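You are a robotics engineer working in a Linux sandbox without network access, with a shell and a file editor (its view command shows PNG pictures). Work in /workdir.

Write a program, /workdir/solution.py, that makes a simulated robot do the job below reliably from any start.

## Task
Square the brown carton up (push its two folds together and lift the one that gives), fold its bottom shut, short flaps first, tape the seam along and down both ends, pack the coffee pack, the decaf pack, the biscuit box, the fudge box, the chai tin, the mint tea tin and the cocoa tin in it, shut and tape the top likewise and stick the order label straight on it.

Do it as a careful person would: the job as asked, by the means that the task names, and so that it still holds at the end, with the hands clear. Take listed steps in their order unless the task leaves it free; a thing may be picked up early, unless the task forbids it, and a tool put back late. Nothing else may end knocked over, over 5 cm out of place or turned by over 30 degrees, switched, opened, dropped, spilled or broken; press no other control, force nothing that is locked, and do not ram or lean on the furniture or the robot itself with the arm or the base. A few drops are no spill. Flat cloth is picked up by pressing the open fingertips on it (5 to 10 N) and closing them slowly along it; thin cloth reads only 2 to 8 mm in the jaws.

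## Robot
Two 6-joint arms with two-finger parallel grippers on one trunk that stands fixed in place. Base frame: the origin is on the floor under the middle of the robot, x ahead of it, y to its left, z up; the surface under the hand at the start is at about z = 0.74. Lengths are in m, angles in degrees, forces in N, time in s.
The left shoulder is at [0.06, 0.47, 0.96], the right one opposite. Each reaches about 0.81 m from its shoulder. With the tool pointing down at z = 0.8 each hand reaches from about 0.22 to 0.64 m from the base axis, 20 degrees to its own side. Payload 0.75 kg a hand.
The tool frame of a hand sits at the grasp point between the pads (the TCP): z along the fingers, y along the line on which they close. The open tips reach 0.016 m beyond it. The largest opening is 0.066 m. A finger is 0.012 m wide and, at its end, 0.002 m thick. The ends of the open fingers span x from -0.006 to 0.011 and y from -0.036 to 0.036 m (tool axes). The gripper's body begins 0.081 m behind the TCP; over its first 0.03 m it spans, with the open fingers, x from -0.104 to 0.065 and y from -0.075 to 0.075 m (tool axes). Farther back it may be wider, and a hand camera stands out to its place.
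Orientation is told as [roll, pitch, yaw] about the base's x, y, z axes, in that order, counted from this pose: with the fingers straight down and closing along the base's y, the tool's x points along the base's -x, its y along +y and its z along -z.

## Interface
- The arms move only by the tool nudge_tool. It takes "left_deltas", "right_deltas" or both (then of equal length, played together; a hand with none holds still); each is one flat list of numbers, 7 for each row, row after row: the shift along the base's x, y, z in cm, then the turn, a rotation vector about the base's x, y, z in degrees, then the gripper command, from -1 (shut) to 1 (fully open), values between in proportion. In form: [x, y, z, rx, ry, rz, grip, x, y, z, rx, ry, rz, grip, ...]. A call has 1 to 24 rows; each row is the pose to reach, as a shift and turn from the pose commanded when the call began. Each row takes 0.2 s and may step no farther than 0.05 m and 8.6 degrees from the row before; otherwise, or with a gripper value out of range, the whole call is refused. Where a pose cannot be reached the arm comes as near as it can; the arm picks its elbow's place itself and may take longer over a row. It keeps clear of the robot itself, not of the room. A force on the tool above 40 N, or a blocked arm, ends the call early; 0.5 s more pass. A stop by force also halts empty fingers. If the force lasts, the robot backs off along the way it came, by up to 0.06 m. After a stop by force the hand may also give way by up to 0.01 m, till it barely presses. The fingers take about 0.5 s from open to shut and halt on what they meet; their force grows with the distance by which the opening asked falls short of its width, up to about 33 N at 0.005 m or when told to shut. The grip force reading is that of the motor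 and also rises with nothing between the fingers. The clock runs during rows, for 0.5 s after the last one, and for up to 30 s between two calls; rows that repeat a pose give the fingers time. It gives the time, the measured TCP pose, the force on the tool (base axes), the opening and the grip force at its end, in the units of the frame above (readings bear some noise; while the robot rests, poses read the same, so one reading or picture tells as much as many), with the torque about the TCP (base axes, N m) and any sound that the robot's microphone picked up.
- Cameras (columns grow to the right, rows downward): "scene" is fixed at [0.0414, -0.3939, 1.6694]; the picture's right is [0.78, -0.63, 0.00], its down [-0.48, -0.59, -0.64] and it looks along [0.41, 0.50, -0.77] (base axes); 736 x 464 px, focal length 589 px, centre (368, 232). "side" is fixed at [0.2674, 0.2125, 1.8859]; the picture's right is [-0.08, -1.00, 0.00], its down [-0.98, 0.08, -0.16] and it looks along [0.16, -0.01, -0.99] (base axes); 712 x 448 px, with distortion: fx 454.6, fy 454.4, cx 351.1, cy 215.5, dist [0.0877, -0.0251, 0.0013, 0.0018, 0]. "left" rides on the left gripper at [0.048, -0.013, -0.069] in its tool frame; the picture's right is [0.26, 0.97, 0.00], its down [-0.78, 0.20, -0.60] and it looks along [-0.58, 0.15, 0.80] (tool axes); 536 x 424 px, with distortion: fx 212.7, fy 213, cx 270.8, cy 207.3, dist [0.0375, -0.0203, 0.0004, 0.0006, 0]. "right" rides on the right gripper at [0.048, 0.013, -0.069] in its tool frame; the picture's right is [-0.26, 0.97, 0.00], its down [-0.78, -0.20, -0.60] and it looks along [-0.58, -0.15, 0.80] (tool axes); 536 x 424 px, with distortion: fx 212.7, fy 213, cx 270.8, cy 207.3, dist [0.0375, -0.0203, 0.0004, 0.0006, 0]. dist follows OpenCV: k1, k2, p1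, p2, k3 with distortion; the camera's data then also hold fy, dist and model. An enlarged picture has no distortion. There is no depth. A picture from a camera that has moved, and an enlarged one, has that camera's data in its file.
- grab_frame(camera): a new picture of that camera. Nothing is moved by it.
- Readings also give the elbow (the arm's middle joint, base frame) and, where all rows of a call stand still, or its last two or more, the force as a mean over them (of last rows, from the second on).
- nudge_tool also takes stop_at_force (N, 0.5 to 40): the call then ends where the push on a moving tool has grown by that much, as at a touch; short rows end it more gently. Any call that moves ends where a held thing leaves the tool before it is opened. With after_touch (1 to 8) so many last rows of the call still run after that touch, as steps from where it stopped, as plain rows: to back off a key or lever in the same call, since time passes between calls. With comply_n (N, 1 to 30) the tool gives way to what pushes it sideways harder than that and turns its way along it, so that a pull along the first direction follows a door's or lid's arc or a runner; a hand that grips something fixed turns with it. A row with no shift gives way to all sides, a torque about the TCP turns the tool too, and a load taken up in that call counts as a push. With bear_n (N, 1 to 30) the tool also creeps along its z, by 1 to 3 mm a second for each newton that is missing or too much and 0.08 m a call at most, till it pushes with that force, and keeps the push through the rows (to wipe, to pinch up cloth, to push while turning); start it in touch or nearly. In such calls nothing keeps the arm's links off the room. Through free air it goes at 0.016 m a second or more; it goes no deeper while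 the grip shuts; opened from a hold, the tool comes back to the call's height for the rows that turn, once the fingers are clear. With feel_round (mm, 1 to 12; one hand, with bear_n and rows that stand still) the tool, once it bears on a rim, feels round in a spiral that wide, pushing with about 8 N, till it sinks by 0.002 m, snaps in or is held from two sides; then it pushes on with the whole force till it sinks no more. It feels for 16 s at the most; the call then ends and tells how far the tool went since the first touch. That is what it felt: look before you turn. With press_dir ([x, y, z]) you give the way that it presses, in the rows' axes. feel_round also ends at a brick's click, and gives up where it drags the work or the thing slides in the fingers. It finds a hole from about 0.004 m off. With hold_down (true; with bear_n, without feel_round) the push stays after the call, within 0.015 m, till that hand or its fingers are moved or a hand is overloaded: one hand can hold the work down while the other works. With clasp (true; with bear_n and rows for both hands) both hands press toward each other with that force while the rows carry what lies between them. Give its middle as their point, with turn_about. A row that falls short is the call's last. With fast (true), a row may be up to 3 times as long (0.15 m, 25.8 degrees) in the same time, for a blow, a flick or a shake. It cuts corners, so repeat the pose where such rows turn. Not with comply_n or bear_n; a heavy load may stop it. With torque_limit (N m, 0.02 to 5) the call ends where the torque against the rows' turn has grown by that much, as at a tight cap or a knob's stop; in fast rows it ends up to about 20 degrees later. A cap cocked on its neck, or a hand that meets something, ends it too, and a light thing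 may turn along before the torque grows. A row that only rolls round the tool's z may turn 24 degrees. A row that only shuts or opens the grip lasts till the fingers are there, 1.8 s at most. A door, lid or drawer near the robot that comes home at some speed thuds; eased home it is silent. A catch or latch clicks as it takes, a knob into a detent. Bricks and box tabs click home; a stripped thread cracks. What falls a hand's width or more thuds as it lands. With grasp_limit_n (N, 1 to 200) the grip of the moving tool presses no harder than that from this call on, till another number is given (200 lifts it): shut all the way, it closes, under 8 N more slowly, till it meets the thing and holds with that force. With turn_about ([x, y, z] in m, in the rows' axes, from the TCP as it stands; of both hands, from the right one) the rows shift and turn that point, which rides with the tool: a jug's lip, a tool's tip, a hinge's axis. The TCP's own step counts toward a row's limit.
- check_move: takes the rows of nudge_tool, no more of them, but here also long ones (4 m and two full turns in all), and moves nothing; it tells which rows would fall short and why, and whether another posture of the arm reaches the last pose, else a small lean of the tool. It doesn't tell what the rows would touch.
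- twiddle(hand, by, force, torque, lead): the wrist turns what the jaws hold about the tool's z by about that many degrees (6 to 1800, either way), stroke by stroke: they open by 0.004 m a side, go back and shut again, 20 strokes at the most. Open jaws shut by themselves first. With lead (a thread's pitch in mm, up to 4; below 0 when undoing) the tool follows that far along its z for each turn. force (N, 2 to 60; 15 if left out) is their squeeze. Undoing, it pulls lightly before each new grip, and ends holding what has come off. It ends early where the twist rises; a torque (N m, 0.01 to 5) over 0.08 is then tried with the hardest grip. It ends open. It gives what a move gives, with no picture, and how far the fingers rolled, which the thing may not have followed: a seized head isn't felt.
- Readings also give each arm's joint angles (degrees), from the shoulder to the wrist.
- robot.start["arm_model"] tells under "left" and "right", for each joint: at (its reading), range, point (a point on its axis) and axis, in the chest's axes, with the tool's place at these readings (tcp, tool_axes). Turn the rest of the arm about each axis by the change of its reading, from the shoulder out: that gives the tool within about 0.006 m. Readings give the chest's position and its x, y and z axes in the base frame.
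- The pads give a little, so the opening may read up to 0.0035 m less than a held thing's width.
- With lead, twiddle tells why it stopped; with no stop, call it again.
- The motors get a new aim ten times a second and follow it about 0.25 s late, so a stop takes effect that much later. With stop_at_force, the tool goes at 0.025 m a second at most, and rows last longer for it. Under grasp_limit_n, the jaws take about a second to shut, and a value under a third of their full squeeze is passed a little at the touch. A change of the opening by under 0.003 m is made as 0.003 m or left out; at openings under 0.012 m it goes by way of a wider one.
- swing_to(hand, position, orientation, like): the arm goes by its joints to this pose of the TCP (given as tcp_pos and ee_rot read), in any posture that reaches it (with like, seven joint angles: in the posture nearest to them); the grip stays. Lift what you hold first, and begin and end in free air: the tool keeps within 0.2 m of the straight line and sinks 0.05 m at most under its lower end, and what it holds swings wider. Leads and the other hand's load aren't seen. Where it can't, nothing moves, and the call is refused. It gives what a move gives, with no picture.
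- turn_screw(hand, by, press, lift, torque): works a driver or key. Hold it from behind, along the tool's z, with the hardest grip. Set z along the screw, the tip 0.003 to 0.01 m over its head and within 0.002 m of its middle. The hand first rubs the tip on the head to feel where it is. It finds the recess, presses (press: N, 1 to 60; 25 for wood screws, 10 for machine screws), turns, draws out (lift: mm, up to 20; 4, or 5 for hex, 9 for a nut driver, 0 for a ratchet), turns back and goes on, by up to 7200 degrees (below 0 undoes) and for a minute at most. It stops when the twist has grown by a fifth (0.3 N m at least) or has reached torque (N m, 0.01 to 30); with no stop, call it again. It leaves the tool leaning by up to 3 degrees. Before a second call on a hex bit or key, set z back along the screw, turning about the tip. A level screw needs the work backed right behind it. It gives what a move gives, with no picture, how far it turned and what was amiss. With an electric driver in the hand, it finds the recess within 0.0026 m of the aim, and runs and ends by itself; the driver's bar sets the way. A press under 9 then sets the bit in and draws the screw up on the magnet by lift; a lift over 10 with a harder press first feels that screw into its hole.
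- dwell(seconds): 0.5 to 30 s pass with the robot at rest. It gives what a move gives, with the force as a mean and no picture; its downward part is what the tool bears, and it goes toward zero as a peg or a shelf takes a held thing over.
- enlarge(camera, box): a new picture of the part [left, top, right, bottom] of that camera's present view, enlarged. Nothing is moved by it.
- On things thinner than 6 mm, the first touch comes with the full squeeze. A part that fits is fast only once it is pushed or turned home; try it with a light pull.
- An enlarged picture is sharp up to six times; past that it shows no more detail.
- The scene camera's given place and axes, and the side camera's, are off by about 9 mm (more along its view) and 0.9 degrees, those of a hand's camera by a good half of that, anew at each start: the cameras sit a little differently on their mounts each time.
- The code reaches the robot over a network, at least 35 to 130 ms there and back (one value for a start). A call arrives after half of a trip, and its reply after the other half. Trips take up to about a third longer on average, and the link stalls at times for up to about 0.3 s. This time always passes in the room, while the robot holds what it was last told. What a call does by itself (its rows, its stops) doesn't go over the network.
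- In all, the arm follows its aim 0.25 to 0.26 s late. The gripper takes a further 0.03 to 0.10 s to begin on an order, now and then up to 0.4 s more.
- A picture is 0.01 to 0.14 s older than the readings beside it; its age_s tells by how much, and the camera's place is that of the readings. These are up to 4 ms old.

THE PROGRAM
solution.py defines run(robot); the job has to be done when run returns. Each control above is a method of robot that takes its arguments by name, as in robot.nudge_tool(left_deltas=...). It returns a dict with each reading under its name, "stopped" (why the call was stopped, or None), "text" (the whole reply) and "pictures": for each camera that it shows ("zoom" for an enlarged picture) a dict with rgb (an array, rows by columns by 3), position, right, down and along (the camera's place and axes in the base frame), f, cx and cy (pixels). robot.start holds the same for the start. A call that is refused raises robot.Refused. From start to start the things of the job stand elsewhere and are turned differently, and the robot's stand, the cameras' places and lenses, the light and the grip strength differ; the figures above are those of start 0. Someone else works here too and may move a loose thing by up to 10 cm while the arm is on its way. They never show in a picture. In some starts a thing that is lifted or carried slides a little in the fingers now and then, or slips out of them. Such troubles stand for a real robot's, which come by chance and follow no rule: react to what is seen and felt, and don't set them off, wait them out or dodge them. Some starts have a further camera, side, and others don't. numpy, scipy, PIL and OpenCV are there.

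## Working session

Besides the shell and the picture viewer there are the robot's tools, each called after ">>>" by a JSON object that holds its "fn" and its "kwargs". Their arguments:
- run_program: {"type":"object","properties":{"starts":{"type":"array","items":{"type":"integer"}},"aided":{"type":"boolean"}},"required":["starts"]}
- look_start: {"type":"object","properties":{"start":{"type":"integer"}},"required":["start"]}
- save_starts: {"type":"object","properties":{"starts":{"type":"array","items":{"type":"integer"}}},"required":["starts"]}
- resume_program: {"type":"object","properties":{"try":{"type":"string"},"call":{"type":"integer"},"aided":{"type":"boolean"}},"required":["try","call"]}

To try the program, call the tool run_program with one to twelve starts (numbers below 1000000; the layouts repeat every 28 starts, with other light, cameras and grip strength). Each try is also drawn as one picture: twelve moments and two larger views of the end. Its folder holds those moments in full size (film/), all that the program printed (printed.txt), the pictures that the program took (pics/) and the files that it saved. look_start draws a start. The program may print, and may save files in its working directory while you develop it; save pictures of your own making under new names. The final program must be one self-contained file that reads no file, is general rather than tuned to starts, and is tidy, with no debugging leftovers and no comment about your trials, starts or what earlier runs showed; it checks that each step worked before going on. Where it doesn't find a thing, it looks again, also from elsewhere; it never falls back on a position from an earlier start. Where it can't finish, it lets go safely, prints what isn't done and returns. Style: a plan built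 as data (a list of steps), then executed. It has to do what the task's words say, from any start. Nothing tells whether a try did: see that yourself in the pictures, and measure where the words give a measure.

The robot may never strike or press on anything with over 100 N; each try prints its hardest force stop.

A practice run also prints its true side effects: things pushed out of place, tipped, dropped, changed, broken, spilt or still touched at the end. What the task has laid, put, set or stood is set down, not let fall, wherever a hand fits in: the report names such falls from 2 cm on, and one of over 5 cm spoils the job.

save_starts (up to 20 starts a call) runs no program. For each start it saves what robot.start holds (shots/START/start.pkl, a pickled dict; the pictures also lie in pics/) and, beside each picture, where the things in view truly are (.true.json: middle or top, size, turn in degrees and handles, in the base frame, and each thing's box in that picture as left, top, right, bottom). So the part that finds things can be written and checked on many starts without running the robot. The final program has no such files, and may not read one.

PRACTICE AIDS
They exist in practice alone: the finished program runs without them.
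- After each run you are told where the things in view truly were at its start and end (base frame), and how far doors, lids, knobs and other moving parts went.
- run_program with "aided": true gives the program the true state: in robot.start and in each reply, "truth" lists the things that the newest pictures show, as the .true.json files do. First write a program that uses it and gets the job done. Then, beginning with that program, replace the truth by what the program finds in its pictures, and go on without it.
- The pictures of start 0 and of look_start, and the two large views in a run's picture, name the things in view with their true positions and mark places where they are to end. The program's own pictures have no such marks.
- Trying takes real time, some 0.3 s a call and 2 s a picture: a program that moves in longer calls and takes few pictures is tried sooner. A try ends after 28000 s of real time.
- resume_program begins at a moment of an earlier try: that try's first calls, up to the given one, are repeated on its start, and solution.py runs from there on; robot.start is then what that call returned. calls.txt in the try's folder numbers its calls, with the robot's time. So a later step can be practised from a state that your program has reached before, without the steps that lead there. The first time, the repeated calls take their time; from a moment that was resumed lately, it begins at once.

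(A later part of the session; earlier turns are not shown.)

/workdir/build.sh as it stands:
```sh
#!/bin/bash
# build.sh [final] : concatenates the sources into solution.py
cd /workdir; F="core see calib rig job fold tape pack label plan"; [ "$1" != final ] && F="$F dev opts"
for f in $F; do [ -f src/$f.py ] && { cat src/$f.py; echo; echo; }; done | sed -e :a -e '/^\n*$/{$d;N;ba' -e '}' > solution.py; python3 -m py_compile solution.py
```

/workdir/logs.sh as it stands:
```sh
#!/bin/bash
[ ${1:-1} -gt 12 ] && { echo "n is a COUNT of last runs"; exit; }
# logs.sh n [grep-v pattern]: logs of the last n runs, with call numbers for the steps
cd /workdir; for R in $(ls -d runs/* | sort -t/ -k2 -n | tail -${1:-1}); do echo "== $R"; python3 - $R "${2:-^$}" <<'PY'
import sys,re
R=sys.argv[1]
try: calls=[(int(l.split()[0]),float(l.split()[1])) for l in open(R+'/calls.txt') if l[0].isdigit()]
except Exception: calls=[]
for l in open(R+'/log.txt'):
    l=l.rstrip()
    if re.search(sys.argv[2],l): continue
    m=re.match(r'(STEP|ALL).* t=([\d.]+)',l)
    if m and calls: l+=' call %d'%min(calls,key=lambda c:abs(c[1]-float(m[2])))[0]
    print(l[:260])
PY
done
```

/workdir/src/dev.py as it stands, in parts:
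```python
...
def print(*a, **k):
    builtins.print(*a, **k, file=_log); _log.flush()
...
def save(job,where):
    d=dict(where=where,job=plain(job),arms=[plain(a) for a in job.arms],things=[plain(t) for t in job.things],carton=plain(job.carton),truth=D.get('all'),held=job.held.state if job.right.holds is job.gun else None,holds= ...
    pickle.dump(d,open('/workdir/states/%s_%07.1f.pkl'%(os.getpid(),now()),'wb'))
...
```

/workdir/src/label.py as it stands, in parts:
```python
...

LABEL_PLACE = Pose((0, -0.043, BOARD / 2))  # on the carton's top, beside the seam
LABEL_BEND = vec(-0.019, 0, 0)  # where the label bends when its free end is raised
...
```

```bash
cd /workdir; sed -n 30,90p src/label.py; cat src/plan.py; ls runs | tail -15
```

```text
            grip = best_of(options, "take the label")
            return {right: beside(sheet(), grip, coming[0])}, grip

        self.stand_back(self.left)
        grip = self.approach(label, plan)
        rig.move(right, right.aim, right.aim, *beside(sheet(), grip, coming[1]), grip=jaws(0.03), speed=0.1, grasp_limit_n=200)
        rig.settle(right)
        rig.move(right, *beside(sheet(), grip, coming[2]), speed=0.05)
        rig.settle(right)
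        rig.push(right, sheet() @ grip, grip=-1, hold=3)
        right.carry(label, (Pose(label.size[2] * Z) @ grip).inv())
        rig.push(right, *beside(sheet(), grip, *leaving))

    def has_label(self):
        """Whether the hand has pinched the label and the feeder shows it no more."""
        known = self.label.state
        if refine([self.rig.look(self.right)], self.label) > 0.7:
            self.right.carry()
        self.label.arrange(known)
        return self.right.holds is self.label

    def finger_on_label(self, x, z=0.0):
        return self.carton.top @ LABEL_PLACE @ fingertip(vec(x, 0, z), tool_axes(lean(52, -80), -X))

    def lay_label(self):
        """Lays the hanging label down from its far end, and holds it with one finger while the other hand lets go."""
        rig, left, right, finger = self.rig, self.left, self.right, self.finger_on_label
        if not right.holds:
            return
        grip = Pose(-self.label.size[2] * Z) @ right.in_hand.inv()
        hand = lambda *way: [self.carton.top @ LABEL_PLACE @ Pose((x, 0, z)) @ grip for x, z in way]
        rig.travel({right: hand((0.024, 0.11))}, speed=0.15, spin=30)
        if not self.confirm(self.carton, [rig.look(left)]):
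            self.watch(left)
        rig.move(right, *hand((0.024, 0.077)), speed=0.1)
        rig.settle(right)
        rig.push(right, *hand((0.024, 0.052), (0.008, 0.027), (-0.001, 0.007)))
        right.carry()
        self.is_laid = True
        rig.travel({left: [finger(0.03, 0.05), finger(0.03, 0.015)]}, grip=-1)
        rig.settle(left)
        rig.push(left, finger(0.03), load=-8 * Z)
        rig.grip(right, 0.01, hold=2)
        rig.push(right, *hand((-0.016, 0.007), (-0.034, 0.009), (-0.064, 0.04)))
        rig.move(left, finger(0.03, 0.03))

    def smooth_label(self):
        rig, left, finger = self.rig, self.left, self.finger_on_label
        self.stand_back(self.right)
        rig.travel({left: [finger(0.045, 0.03), finger(0.045, 0.015)]}, grip=-1)
        rig.push(left, finger(0.045), finger(0.0), finger(-0.045), load=-8 * Z)
        rig.move(left, finger(-0.045, 0.05))

    def is_labelled(self):
        """Whether the label lies flat and straight on the carton's top."""
        self.stand_back(*self.arms)
        views, top = [self.rig.look(arm) for arm in self.arms], self.carton.top @ Pose(Z * BOARD / 2)
        stuck = order_label(top.p[2] - TABLE)
        if not self.pick_out(stuck, views, around(top.p, 0.1)):
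            return False
        return abs(wrap(stuck.state[2] - self.carton.state[2], 90)) < 6
# ---------------------------------------------------------------- the plan


class Job(Labeller):
    def let_go(self):
        """Draws the hands back from whatever they are at, and sets down what they still hold."""
        rig = self.rig
        for arm in self.arms:
            if arm.holds and arm.holds is not self.label and rig.grip(arm, 0, hold=9) < 0.01:
                arm.holds.on_table = arm.holds.has_fallen = True
                arm.holds.arrange(place_of(arm.pose @ arm.in_hand))
                arm.carry()
            if not arm.holds:
                rig.grip(arm, max(0.04, arm.opening), grasp_limit_n=200)
            room, pose = rig.clearance(arm, arm.opening), arm.aim
            ways = [[pose.back(0.05).shifted(0.03 * Z)], [pose.shifted(0.06 * Z)], [pose.back(0.04)], [pose.shifted(0.1 * Z), pose.shifted(0.2 * Z)],
                    [pose.shifted(0.025 * X + 0.01 * Z), pose.shifted(0.03 * X + 0.08 * Z)]]
            way = max((way for way in ways if ease(arm, way)), default=[pose],
                      key=lambda way: min(room(way[-1]), 0.02) + min(room(pose.toward(way[0], 0.5)), 0.01))
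            rig.move(arm, *way, speed=0.1)
        for arm in self.arms:
            if arm.holds in self.goods.values():
                self.put_aside(arm)
        if not self.gun.on_table:
            self.put_gun()

    def recover(self):
        self.let_go()
        if self.gun.has_fallen:
            self.seek(self.gun)
        if self.carton.pose:
            self.watch()


SHUT_AND_TAPE = [(Job.fold_long,), (Job.take_gun,), (Job.tape,), (Job.put_gun,)]
GUN_BACK = ("see that the gun is back in its place", [(Job.put_gun,)], (Job.is_gun_back,))
# stages: what is to be done, the steps that do it, and the check that tells whether it is
PLAN = [
    ("find the things", [(Job.survey,)], (Job.are_found,)),
    ("make room for the carton", [(Job.make_room,)], (Job.has_room,)),
    ("square the carton up", [(Job.free_fold,), (Job.square,)], (Job.is_square,)),
    ("stand it up", [(Job.stand_up,)], (Job.is_standing,)),
    ("fold the bottom's short flaps", [(Job.shift, 90, 0.02), (Job.fold_short, 150, (45, 0))], (Job.are_folded, SHORT, 70)),
    ("shut and tape the bottom", [(Job.shift, -18, 0.02), *SHUT_AND_TAPE], (Job.is_taped,)),
    GUN_BACK,
    ("turn the carton over", [(Job.turn_over,)], (Job.is_open_side_up,)),
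    *[("pack the " + name, [(Job.watch,), (Job.shift, PACKING_YAW, 0.003), (Job.pack, name)], (Job.is_packed, name)) for name in SLOTS],
    ("fold the top's short flaps", [(Job.watch,), (Job.shift, -68, 0.003), (Job.fold_short, 122, (32, 8))], (Job.are_folded, SHORT, 55)),
    ("fold a long flap over them", [(Job.trap_short,)], (Job.are_folded, LONG[:1], 25)),
    ("shut and tape the top", [(Job.shift, -18, 0.003), *SHUT_AND_TAPE], (Job.is_taped,)),
    ("take the label", [(Job.take_label,)], (Job.has_label,)),
    ("stick it on", [(Job.lay_label,), (Job.smooth_label,)], (Job.is_labelled,)),
    GUN_BACK,
]
TRIES = 5


def do_stage(job, name, steps, check):
    """Does a stage's steps till its check is passed; after a mishap, the check tells whether they are still needed."""
    call = lambda step, *arguments: step(job, *arguments)
    for job.attempt in range(TRIES):
        try:
            if job.attempt:
                job.recover()
                if call(*check):
                    return True
            for step in steps:
                call(*step)
            if call(*check):
                return True
            print("%s: it didn't work" % name)
        except Exception as trouble:
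            print("%s: %s" % (name, trouble))
    return False


def run(robot):
    job = Job(robot)
    for done, stage in enumerate(PLAN):
        if not do_stage(job, *stage):
            print("Not done: " + "; ".join(name for name, _, _ in PLAN[done:]))
            try:
                job.let_go()
            except Exception as trouble:
                print("letting go: %s" % trouble)
            return
    print("Done.")
188_start3
189_start0
189_start1
189_start2
190_start0
190_start1
191_start18
192_start18
193_start18
194_start57
194_start58
194_start59
194_start63
194_start65
194_start70
```

```bash
cd /workdir; grep -n "def order_label" -A14 src/*.py | head -40; grep -n "^BOARD\|^LENGTH\|^WIDTH\|^HEIGHT\|^CARTON\|^TAPE" src/*.py; cat start0/pics/000_scene.json | head -40; ls start0 start0/pics
```

```text
src/see.py:223:def order_label(height=0.075):
src/see.py-224-    """The label, so high over the table, with the bulk of its feeder: x runs from its free end inward."""
src/see.py-225-    size, foot = (0.114, 0.076, 0.0002), (0, 0, height)
src/see.py-226-    label = Thing("order label", [(WHITE, edges_of(block(size, foot)))], [(WHITE, size, foot)], 180, ((0.15, 0.11, height), (0.018, 0, 0)))
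src/see.py-227-    label.weight, label.balls = 0.0, np.array([[0, 0, height - drop, 0.045] for drop in (0.015, 0.05)])
src/see.py-228-    return label
src/see.py-229-
src/see.py-230-
src/see.py-231-LENGTH, WIDTH, FLAP, BOARD = 0.24, 0.17, 0.086, 0.0035
src/see.py-232-SPANS, HINGES = vec(WIDTH, LENGTH, WIDTH, LENGTH), vec(0.047, 0.051, 0.047, 0.051)  # of the walls toward +x, +y, -x and -y
src/see.py-233-PANELS = np.column_stack([np.r_[SPANS + 2 * BOARD, SPANS - 0.006, SPANS - 0.006], np.full(12, BOARD), np.r_[2 * HINGES, np.full(8, FLAP)]])
src/see.py-234-SEAM = np.array([[x, 0, BOARD / 2] for x in np.linspace(-0.11, 0.11, 23)])
src/see.py-235-FLAT = 2  # the angle between the walls of the flat carton
src/see.py-236-SHEAR, LOWER, UPPER, SHORT, LONG = 3, [4, 5, 6, 7], [8, 9, 10, 11], [8, 10], [9, 11]  # places in the carton's state
src/see.py-237-
src/see.py:231:LENGTH, WIDTH, FLAP, BOARD = 0.24, 0.17, 0.086, 0.0035
{"position": [0.0414, -0.3939, 1.6694], "right": [0.7763, -0.6303, 0.0], "down": [-0.4827, -0.5946, -0.643], "along": [0.4053, 0.4992, -0.7659], "f": 589.2, "cx": 368.0, "cy": 232.0, "age_s": 0.025}start0:
pics

start0/pics:
000_left.json
000_left.png
000_right.json
000_right.png
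000_scene.json
000_scene.png
000_side.json
000_side.png
```

```bash
cd /workdir; ls runs/194_start63 runs/194_start63/film; cat brief.sh
```

```text
runs/194_start63:
calls.txt
end.png
film
film.png
log.txt
pics
printed.txt
solution.py
v0056_confirm.pkl
v0067_watch.pkl
v0073_confirm.pkl
v0118_watch.pkl
v0130_confirm.pkl
v0150_watch.pkl
v0154_confirm.pkl
v0178_watch.pkl
v0184_confirm.pkl
v0200_watch.pkl
v0207_confirm.pkl
v0226_watch.pkl
v0232_confirm.pkl
v0233_confirm.pkl
v0238_gun.pkl
v0246_gun.pkl
v0250_gun.pkl
v0251_gun.pkl
v0252_gun.pkl
v0258_gun.pkl
v0280_gun.pkl
v0310_confirm.pkl
v0318_tape.pkl
v0318_watch.pkl
v0321_tape.pkl
v0325_tape.pkl
v0336_confirm.pkl
v0363_tape.pkl
v0363_watch.pkl
v0371_watch.pkl
v0377_confirm.pkl
v0391_watch.pkl
v0397_confirm.pkl
v0399_confirm.pkl
v0408_confirm.pkl
v0427_packed.pkl
v0432_watch.pkl
v0438_confirm.pkl
v0441_confirm.pkl
v0451_confirm.pkl
v0468_packed.pkl
v0473_watch.pkl
v0479_confirm.pkl
v0481_confirm.pkl
v0495_confirm.pkl
v0512_packed.pkl
v0517_watch.pkl
v0524_confirm.pkl
v0525_confirm.pkl
v0535_confirm.pkl
v0553_packed.pkl
v0558_watch.pkl
v0562_confirm.pkl
v0563_confirm.pkl
v0576_confirm.pkl
v0596_packed.pkl
v0601_watch.pkl
v0607_confirm.pkl
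v0609_confirm.pkl
v0619_confirm.pkl
v0636_packed.pkl
v0641_watch.pkl
v0655_confirm.pkl
v0657_confirm.pkl
v0682_confirm.pkl
v0684_confirm.pkl
v0693_confirm.pkl
v0715_packed.pkl
v0720_watch.pkl
v0724_confirm.pkl
v0736_watch.pkl
v0745_confirm.pkl
v0768_watch.pkl
v0774_confirm.pkl
v0800_watch.pkl
v0804_confirm.pkl
v0818_watch.pkl
v0822_confirm.pkl
v0834_watch.pkl
v0839_confirm.pkl
v0861_watch.pkl
v0867_confirm.pkl
v0868_confirm.pkl
v0873_gun.pkl
v0881_gun.pkl
v0883_gun.pkl
v0884_gun.pkl
v0885_gun.pkl
v0892_gun.pkl
v0914_gun.pkl
v0943_confirm.pkl
v0951_tape.pkl
v0951_watch.pkl
v0954_tape.pkl
v0958_tape.pkl
v0964_confirm.pkl
v0978_confirm.pkl
v1005_pick.pkl

runs/194_start63/film:
00_0s.png
01_61s.png
02_84s.png
03_139s.png
04_206s.png
05_259s.png
06_357s.png
07_441s.png
08_615s.png
09_845s.png
10_938s.png
11_1005s.png
#!/bin/bash
# brief.sh n : condensed logs
[ ${1:-1} -gt 12 ] && { echo "n is a COUNT of last runs"; exit; }
cd /workdir; date; ./logs.sh ${1:-1} 'confirm True|pick_out True|check t=|set down|lifted|watch t=|STEP \d+\.\d (watch|shift|survey|make_room)|STEP (7|8|9|1[0-3])\.2 pack|taped share (1|0.9)|inside True|tape\(' | python3 -c "
import sys,re
out='';
for l in sys.stdin:
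    l=l.rstrip(); m=re.match(r'STEP (\d+\.\d) (\w+).* t=(\d+).* call (\d+)',l)
    if m and m[2]!='check': out+=' %s:%s@%s#%s'%(m[1],m[2][:6],m[3],m[4]); continue
    if out: print(out); out=''
    print(l[:230])
print(out)"
```

View /workdir/runs/194_start63/end.png

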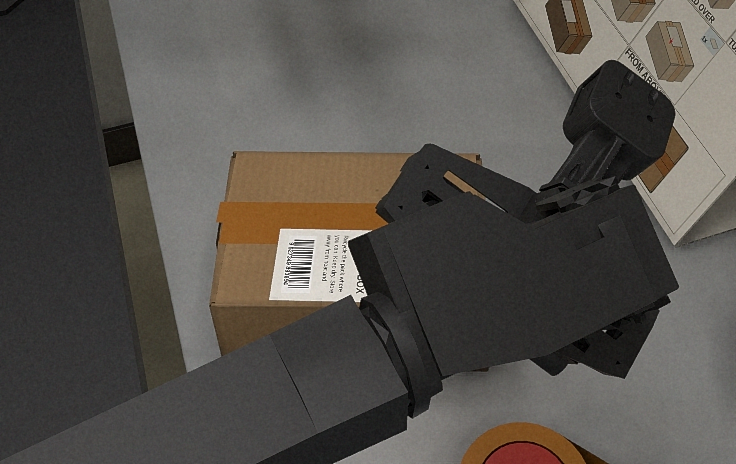

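```bash
cd /workdir; ls; ls *.png notes* 2>/dev/null; ls old; grep -rn -i "card" src/see.py src/job.py | head
```

```text
__pycache__
brief.sh
build.sh
cal
calib1.py
dry.py
ed.py
extra.py
lay.pkl
lg.sh
logs.sh
mont.py
off.py
old
peek.py
pics
py
runs
shots
show.sh
solution.py
src
start0
states
t1.py
t10.py
t11.py
t12.py
t13.py
t14.py
t15.py
t16.py
t17.py
t18.py
t19.py
t2.py
t20.py
t21.py
t22.py
t23.py
t24.py
t25.py
t26.py
t27.py
t28.py
t3.py
t4.py
t5.py
t6.py
t7.py
t8.py
t9.py
tools.py
truecal.pkl
u1.py
u10.py
u11.py
u12.py
u13.py
u14.py
u15.py
u16.py
u17.py
u18.py
u2.py
u3.py
u4.py
u5.py
u6.py
u7.py
u8.py
u9.py
uv.py
v
final_v1.py
src
src_0830
src_0930
src_0945
src_1130
src_1150
src_1240
src_1430
src_1505
src_1650
src_1750
src_1920
src/see.py:90:CARD = Colour(32, 11, (0.24, 0.66))
src/see.py:194:    return Thing("flat carton", [(CARD, np.array(edges))], [(CARD, (0.272, 0.407, 0.004), (0, 0, 0.006))])
src/see.py:249:        self.pieces = [Thing("panel", [(CARD, edges_of(block(size)))], [(CARD, size, (0, 0, 0))]) for size in PANELS]
src/see.py:437:    """Lays the carton over the card that the views show, from afar; gives the share of it in view that shows as card.
src/see.py:443:        card = CARD.mask(view)
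src/see.py:444:        shown = np.float32(np.where(card, 1, -1) * (view.clear & (card | ~(BLACK.mask(view) | VIVID.mask(view)))))
src/see.py:463:    """The share of some points in the top's frame that show tape: it is redder than the card on both sides."""
src/job.py:41:        """The outlines of the things on the table that may show in the colour of card."""
```

```bash
cd /workdir; ls -la v | head -30; ls v | wc -l; ls -t pics | head; ls runs | head -20; ls v | grep -i -E "card|sheet|instr|zoom" | head
```

```text
total 8636
drwxr-xr-x  2 agent agent    4096 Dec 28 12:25 .
drwxr-xr-x 12 agent agent    4096 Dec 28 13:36 ..
-rw-r--r--  1 agent agent 1190135 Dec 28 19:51 a.png
-rw-r--r--  1 agent agent  861390 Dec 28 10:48 b.png
-rw-r--r--  1 agent agent 1522365 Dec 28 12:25 m.png
-rw-r--r--  1 agent agent 2818655 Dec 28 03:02 scene6.png
-rw-r--r--  1 agent agent 2429407 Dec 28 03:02 side6.png
5
002_start1
003_start0
004_start0
005_start3
005_start4
006_start4
007_start4
008_start4
009_start4
010_start4
011_start4
012_start4
013_start4
014_start4
015_start4
016_start4
017_start4
018_start4
019_start2
019_start4
```

```bash
cd /workdir; for d in runs/002_start1 runs/003_start0; do ls $d/pics | tr '\n' ' '; echo; done | cut -c1-1500
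```

```text
000_left.json 000_left.png 000_right.json 000_right.png 000_scene.json 000_scene.png 000_side.json 000_side.png 
000_left.json 000_left.png 000_right.json 000_right.png 000_scene.json 000_scene.png 000_side.json 000_side.png 001_zoom.json 001_zoom.png 002_zoom.json 002_zoom.png 003_zoom.json 003_zoom.png 004_zoom.json 004_zoom.png 005_zoom.json 005_zoom.png 006_zoom.json 006_zoom.png 007_zoom.json 007_zoom.png 008_zoom.json 008_zoom.png 
```

```bash
cd /workdir; ./py - <<'E'
from PIL import Image
ims=[Image.open(f'runs/003_start0/pics/00{i}_zoom.png') for i in range(1,9)]
print([i.size for i in ims])
W=480;H=310
m=Image.new('RGB',(W*4,H*2))
for k,i in enumerate(ims): m.paste(i.resize((W,H)),((k%4)*W,(k//4)*H))
m.save('v/a.png')
E
```

```text
[(736, 464), (736, 464), (736, 464), (736, 464), (736, 464), (736, 464), (712, 449), (712, 449)]
```

View /workdir/v/a.png

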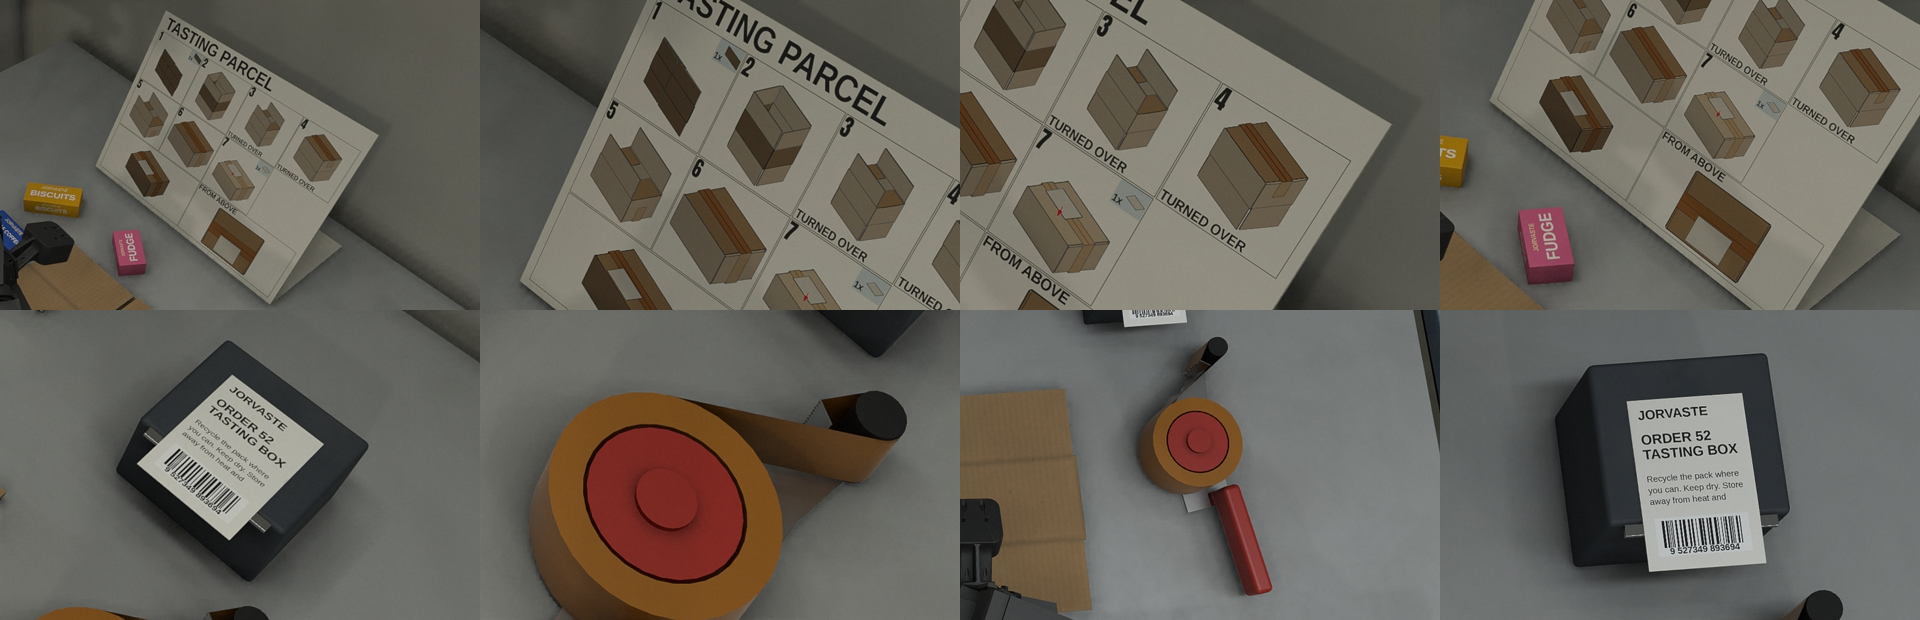

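```bash
cd /workdir; sed -i 's/LABEL_PLACE = Pose((0, -0.043, BOARD \/ 2))/LABEL_PLACE = Pose((0, -0.04, BOARD \/ 2))/' src/label.py; cp -r src old/src_2010; ./build.sh final; wc solution.py; cp solution.py old/final_v2.py; sed -n 1,260p solution.py
```

```text
  2203  14544 116690 solution.py
"""Squares up, shuts, tapes, packs and labels a carton with two arms, by what the hands' cameras show.

From the bottom up: geometry, a model of the soft arms, finding things in pictures, calibration, moving,
the job's steps with their checks, and at the end the PLAN that lists them and `run`, which carries it out.
"""
import math
import re
from functools import partial
from itertools import product
import numpy as np
import cv2
from scipy.spatial.transform import Rotation
from scipy.spatial import ConvexHull

# ---------------------------------------------------------------- geometry

X, Y, Z = np.eye(3)
DOWN = np.diag([-1.0, 1.0, -1.0])


def vec(*a):
    return np.array(a, float)


def unit(v):
    v = np.asarray(v, float)
    return v / np.linalg.norm(v)


def norm(v):
    return float(np.linalg.norm(v))


def from_turn(v):
    """The rotation of a rotation vector in degrees."""
    return cv2.Rodrigues(np.radians(v))[0]


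def rot(axis, deg):
    return from_turn(unit(axis) * deg)


def turn_of(R):
    """The rotation vector of a rotation, in degrees."""
    return np.degrees(Rotation.from_matrix(R).as_rotvec())


def heading(deg):
    return vec(math.cos(math.radians(deg)), math.sin(math.radians(deg)), 0.0)


def wrap(deg, period=360.0):
    return (deg + period / 2) % period - period / 2


class Pose:
    """A rigid transform: a point and three axes (the columns of R)."""

    def __init__(self, p=(0, 0, 0), R=None):
        self.p = np.array(p, float)
        self.R = np.eye(3) if R is None else np.array(R, float)

    def __matmul__(self, other):
        if isinstance(other, Pose):
            return Pose(self.p + self.R @ other.p, self.R @ other.R)
        return np.asarray(other, float) @ self.R.T + self.p

    def inv(self):
        return Pose(-self.R.T @ self.p, self.R.T)

    def shifted(self, d):
        return Pose(self.p + d, self.R)

    def back(self, distance):
        return self.shifted(-distance * self.R[:, 2])

    def turned(self, axis, deg, about=None):
        about = self.p if about is None else about
        Q = rot(axis, deg)
        return Pose(about + Q @ (self.p - about), Q @ self.R)

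    def toward(self, other, t):
        return Pose(self.p + t * (other.p - self.p), from_turn(t * turn_of(other.R @ self.R.T)) @ self.R)

    def gap(self, other):
        return norm(other.p - self.p), norm(turn_of(other.R @ self.R.T))

    def is_near(self, other, distance, angle):
        return bool(np.all(np.array(self.gap(other)) < (distance, angle)))


def tool_axes(along, closing):
    """Tool axes with the fingers along one direction, closing as near as can be along another."""
    z = unit(along)
    y = unit(closing - z * np.dot(closing, z))
    return np.column_stack([np.cross(y, z), y, z])


def lean(tilt, toward):
    """A direction tilted from straight down toward a heading."""
    return heading(toward) * math.sin(math.radians(tilt)) - Z * math.cos(math.radians(tilt))


def fingertip(point, axes, off=0.0):
    """The tool pose that has a fingertip, so far off the middle along the closing line, at a point."""
    return Pose(point - axes @ vec(0.0025, off, 0.016), axes)


def jaws(width):
    """The gripper command for an opening."""
    return float(np.clip(width / 0.033 - 1, -1, 1))


# ---------------------------------------------------------------- arms

UPPER_ARM, UPPER_BEND, FOREARM, HAND = 0.3059, 11.31, 0.300, 0.200
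JOINT_DRAG = vec(0.13, 0.62, 0.40, 0.28, 0.18, 0.22)  # degrees by which friction holds each joint back
JOINT_STIFFNESS = vec(1.25, 5.5, 4.8, 1.0, 2.1, 0.8)  # N m for each degree
MOST_GIVE = 7.0  # degrees; a joint that lags more counts as blocked
# the corners of the hand's rail, its two cameras and its motor, in tool axes
HAND_HULL = np.array([[x, y, z] for x in (-0.02, 0.02) for y in (-0.075, -0.04, 0.04, 0.075) for z in (-0.081, -0.111)]
                     + [[0.065, y, z] for y in (-0.025, 0.025) for z in (-0.06, -0.095)]
                     + [[x, y, z] for x in (-0.104, -0.065) for y in (-0.025, 0.025) for z in (-0.095, -0.145)]
                     + [[x, y, z] for x in (-0.035, 0.035) for y in (-0.035, 0.035) for z in (-0.14, -0.19, -0.235)])
# balls (x, y, z, radius) that cover one finger, counted from its pad, and the rest of the hand, in tool axes
FINGER_BALLS = np.array([[0.0025, 0.001, 0.011, 0.006], [0.002, 0.006, -0.012, 0.010], [0, 0.011, -0.036, 0.014], [0, 0.015, -0.06, 0.019]])
HAND_BALLS = np.array([[0, y, -0.098, 0.026] for y in (-0.055, -0.02, 0.02, 0.055)]
                      + [[0.045, 0, -0.078, 0.028], [-0.082, 0, -0.12, 0.035], [-0.045, 0, -0.11, 0.02],
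                         [0, 0, -0.14, 0.042], [0, 0, -0.19, 0.045], [0, 0, -0.22, 0.048]])
BEAM_FRONT, BEAM_TOP, SHOULDER_RADIUS = 0.174, 0.85, 0.095  # the beam that carries the arms, and their feet on it
JOINT_RANGE = np.array([[-175, 175], [-104, 70], [2, 178], [-175, 175], [-105, 126], [-175, 175]], float)


class Arm:
    """One arm: its kinematics, its last reading and the pose that it is told to hold."""

    def __init__(self, name, start):
        self.name = name
        self.side = 1.0 if name == "left" else -1.0
        self.shoulder = np.array(start["arm_model"][name]["point"][1]) + start["chest position"]
        self.offsets, self.lens = np.zeros(6), Pose()
        self.grey = self.clear = self.tips = None
        self.read(start)
        self.aim, self.sent = self.pose, self.told
        self.sag, self.sense, self.load = np.zeros(6), np.zeros(6), np.zeros(3)
        self.grip = 1.0 if self.opening > 0.06 else -1.0
        self.carry()

    def carry(self, thing=None, in_hand=None):
        """Notes what the hand holds and its pose in tool axes, and so its shape, its weight and the point that it pushes with."""
        self.holds, self.in_hand = thing, in_hand
        if thing:
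            self.carried = np.column_stack([in_hand @ thing.balls[:, :3], thing.balls[:, 3]])
            self.weight, self.centre, self.contact = thing.weight, in_hand @ thing.centre, in_hand @ thing.contact
        else:
            self.carried, self.weight, self.centre, self.contact = np.zeros((0, 4)), 0.0, np.zeros(3), np.zeros(3)

    def read(self, reply):
        get = lambda key: reply[self.name + "_" + key]
        self.told = Pose(get("tcp_pos"), Rotation.from_euler("xyz", get("ee_rot"), degrees=True).as_matrix() @ DOWN)
        self.joints = np.delete(np.array(get("joint angles"), float), 2)
        self.pose = self.correction(self.joints) @ self.told
        self.force = np.array(get("force"), float)
        self.torque = np.array(get("ft_torque"), float)
        self.opening = get("opening")

    def correction(self, q):
        """What the joints' offsets do to the tool's pose in this posture."""
        return self.chain(q + self.offsets)[2] @ self.chain(q)[2].inv()

    def posture(self, pose, near):
        """The joint readings, nearest to the given ones, at which the tool truly has this pose."""
        q = min(self.postures(pose)[0], key=lambda q: np.abs(wrap(q - near)).sum())
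        return q - self.offsets

    def give(self, q, force):
        """By how much the joints give way when the tool pushes with a force and bears what it carries."""
        if not (force.any() or self.weight):
            return np.zeros(6)
        work = lambda tool: (tool @ self.contact) @ force + (tool @ self.centre)[2] * self.weight
        at = work(self.chain(q)[2])
        give = vec(*[work(self.chain(q + step)[2]) - at for step in np.degrees(1e-4) * np.eye(6)]) / 1e-4 / JOINT_STIFFNESS
        return give * MOST_GIVE / max(MOST_GIVE, np.abs(give).max())

    def order(self, pose, force, before):
        """The pose to command, so that the tool truly gets to this one and pushes there with a force, and its posture."""
        q = self.posture(pose, before)
        self.sense = np.clip(self.sense + wrap(q - before) / 0.1, -1, 1)
        lead = self.chain(q + JOINT_DRAG * self.sense + self.give(q, force))[2] @ self.chain(q + self.offsets)[2].inv()
        order = lead @ pose
        return Pose(order.p + self.sag[:3], from_turn(self.sag[3:]) @ order.R), q

    def learn_sag(self):
        """Takes what a free move fell short by as the arm's sag."""
        miss = np.r_[self.aim.p - self.pose.p, turn_of(self.aim.R @ self.pose.R.T)]
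        most = vec(0.012, 0.012, 0.03, 6, 6, 6)
        self.sag = np.clip(self.sag + 0.8 * miss, -most, most)

    def felt(self):
        """The force on the point of contact, from the joints' torques less their friction and the weight carried."""
        q = self.joints + self.offsets
        tool = self.chain(q)[2]
        moved = [self.chain(q + step)[2] for step in np.degrees(1e-4) * np.eye(6)]
        rates = lambda point: np.array([other @ point - tool @ point for other in moved]) / 1e-4
        spins = np.radians([turn_of(other.R @ tool.R.T) for other in moved]) / 1e-4
        friction = JOINT_DRAG * JOINT_STIFFNESS
        torques = rates(np.zeros(3)) @ self.force + spins @ self.torque + rates(self.centre)[:, 2] * self.weight + friction * self.sense
        trust = 1 / (friction * (1 - 0.7 * np.abs(self.sense)))
        return np.linalg.lstsq(np.vstack([rates(self.contact) * trust[:, None], np.eye(3) / 10]), np.r_[torques * trust, 0, 0, 0], rcond=None)[0]

    def slack(self, pose):
        """How many degrees (or thrice as many millimetres) the arm has to spare at this pose; below 0 it can't take it."""
        (q, _), span = self.postures(pose)
        q, hull = q - self.offsets, pose @ HAND_HULL
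        beam = min(np.maximum(hull[:, 0] - BEAM_FRONT, hull[:, 2] - BEAM_TOP).min(),
                   np.maximum(np.hypot(*(hull - self.shoulder)[:, :2].T) - SHOULDER_RADIUS, hull[:, 2] - self.shoulder[2] - 0.04).min())
        return min((q - JOINT_RANGE[:, 0]).min(), (JOINT_RANGE[:, 1] - q).min(), q[4] - 8,
                   (UPPER_ARM + FOREARM - 0.003 - span) / 0.003, beam / 0.003)

    def chain(self, q):
        """The elbow, the wrist and the tool pose at these joint angles."""
        base = rot(Z, -self.side * q[0])
        elbow = self.shoulder + base @ rot(Y, q[1] + UPPER_BEND) @ Z * UPPER_ARM
        fore = base @ rot(Y, q[1] + q[2])
        wrist = elbow + fore @ Z * FOREARM
        R = fore @ rot(Z, -self.side * q[3]) @ rot(Y, q[4]) @ rot(Z, -self.side * q[5])
        return elbow, wrist, Pose(wrist + R @ Z * HAND, R)

    def balls(self, q, opening, laden=True):
        """Balls that cover the arm at these joint angles, and what it carries."""
        elbow, wrist, tool = self.chain(q)
        finger = FINGER_BALLS + vec(0, opening / 2, 0, 0)
        hand = np.vstack([finger, finger * vec(1, -1, 1, 1), HAND_BALLS] + [self.carried] * laden)
        share = np.linspace(0.2, 1, 5)[:, None]
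        links = np.vstack([self.shoulder + share * (elbow - self.shoulder), wrist + share * (elbow - wrist)])
        return np.vstack([tool @ hand[:, :3], links]), np.r_[hand[:, 3], np.full(len(links), 0.045)]

    def postures(self, pose):
        """The two sets of joint angles (elbow up) that give a tool pose, and how far the wrist is stretched out."""
        w = pose.p - pose.R[:, 2] * HAND - self.shoulder
        span = norm(w)
        d = min(max(span, 0.05), UPPER_ARM + FOREARM - 1e-6)
        yaw = math.degrees(math.atan2(w[1], w[0]))
        lean = math.degrees(math.atan2(math.hypot(w[0], w[1]), w[2]))
        inner = math.degrees(math.acos((UPPER_ARM ** 2 + d * d - FOREARM ** 2) / (2 * UPPER_ARM * d)))
        bend = math.degrees(math.acos((d * d - UPPER_ARM ** 2 - FOREARM ** 2) / (2 * UPPER_ARM * FOREARM)))
        q1, q2 = lean - inner - UPPER_BEND, bend + UPPER_BEND
        M = (rot(Z, yaw) @ rot(Y, q1 + q2)).T @ pose.R
        b = math.degrees(math.acos(min(1.0, max(-1.0, M[2, 2]))))
        a = math.degrees(math.atan2(M[1, 2], M[0, 2]))
        c = math.degrees(math.atan2(M[2, 1], -M[2, 0]))
        s = -self.side
        return [vec(s * yaw, q1, q2, wrap(s * a), b, wrap(s * c)),
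                vec(s * yaw, q1, q2, wrap(s * a + 180), -b, wrap(s * c + 180))], span


# ---------------------------------------------------------------- pictures

TABLE = 0.74
```

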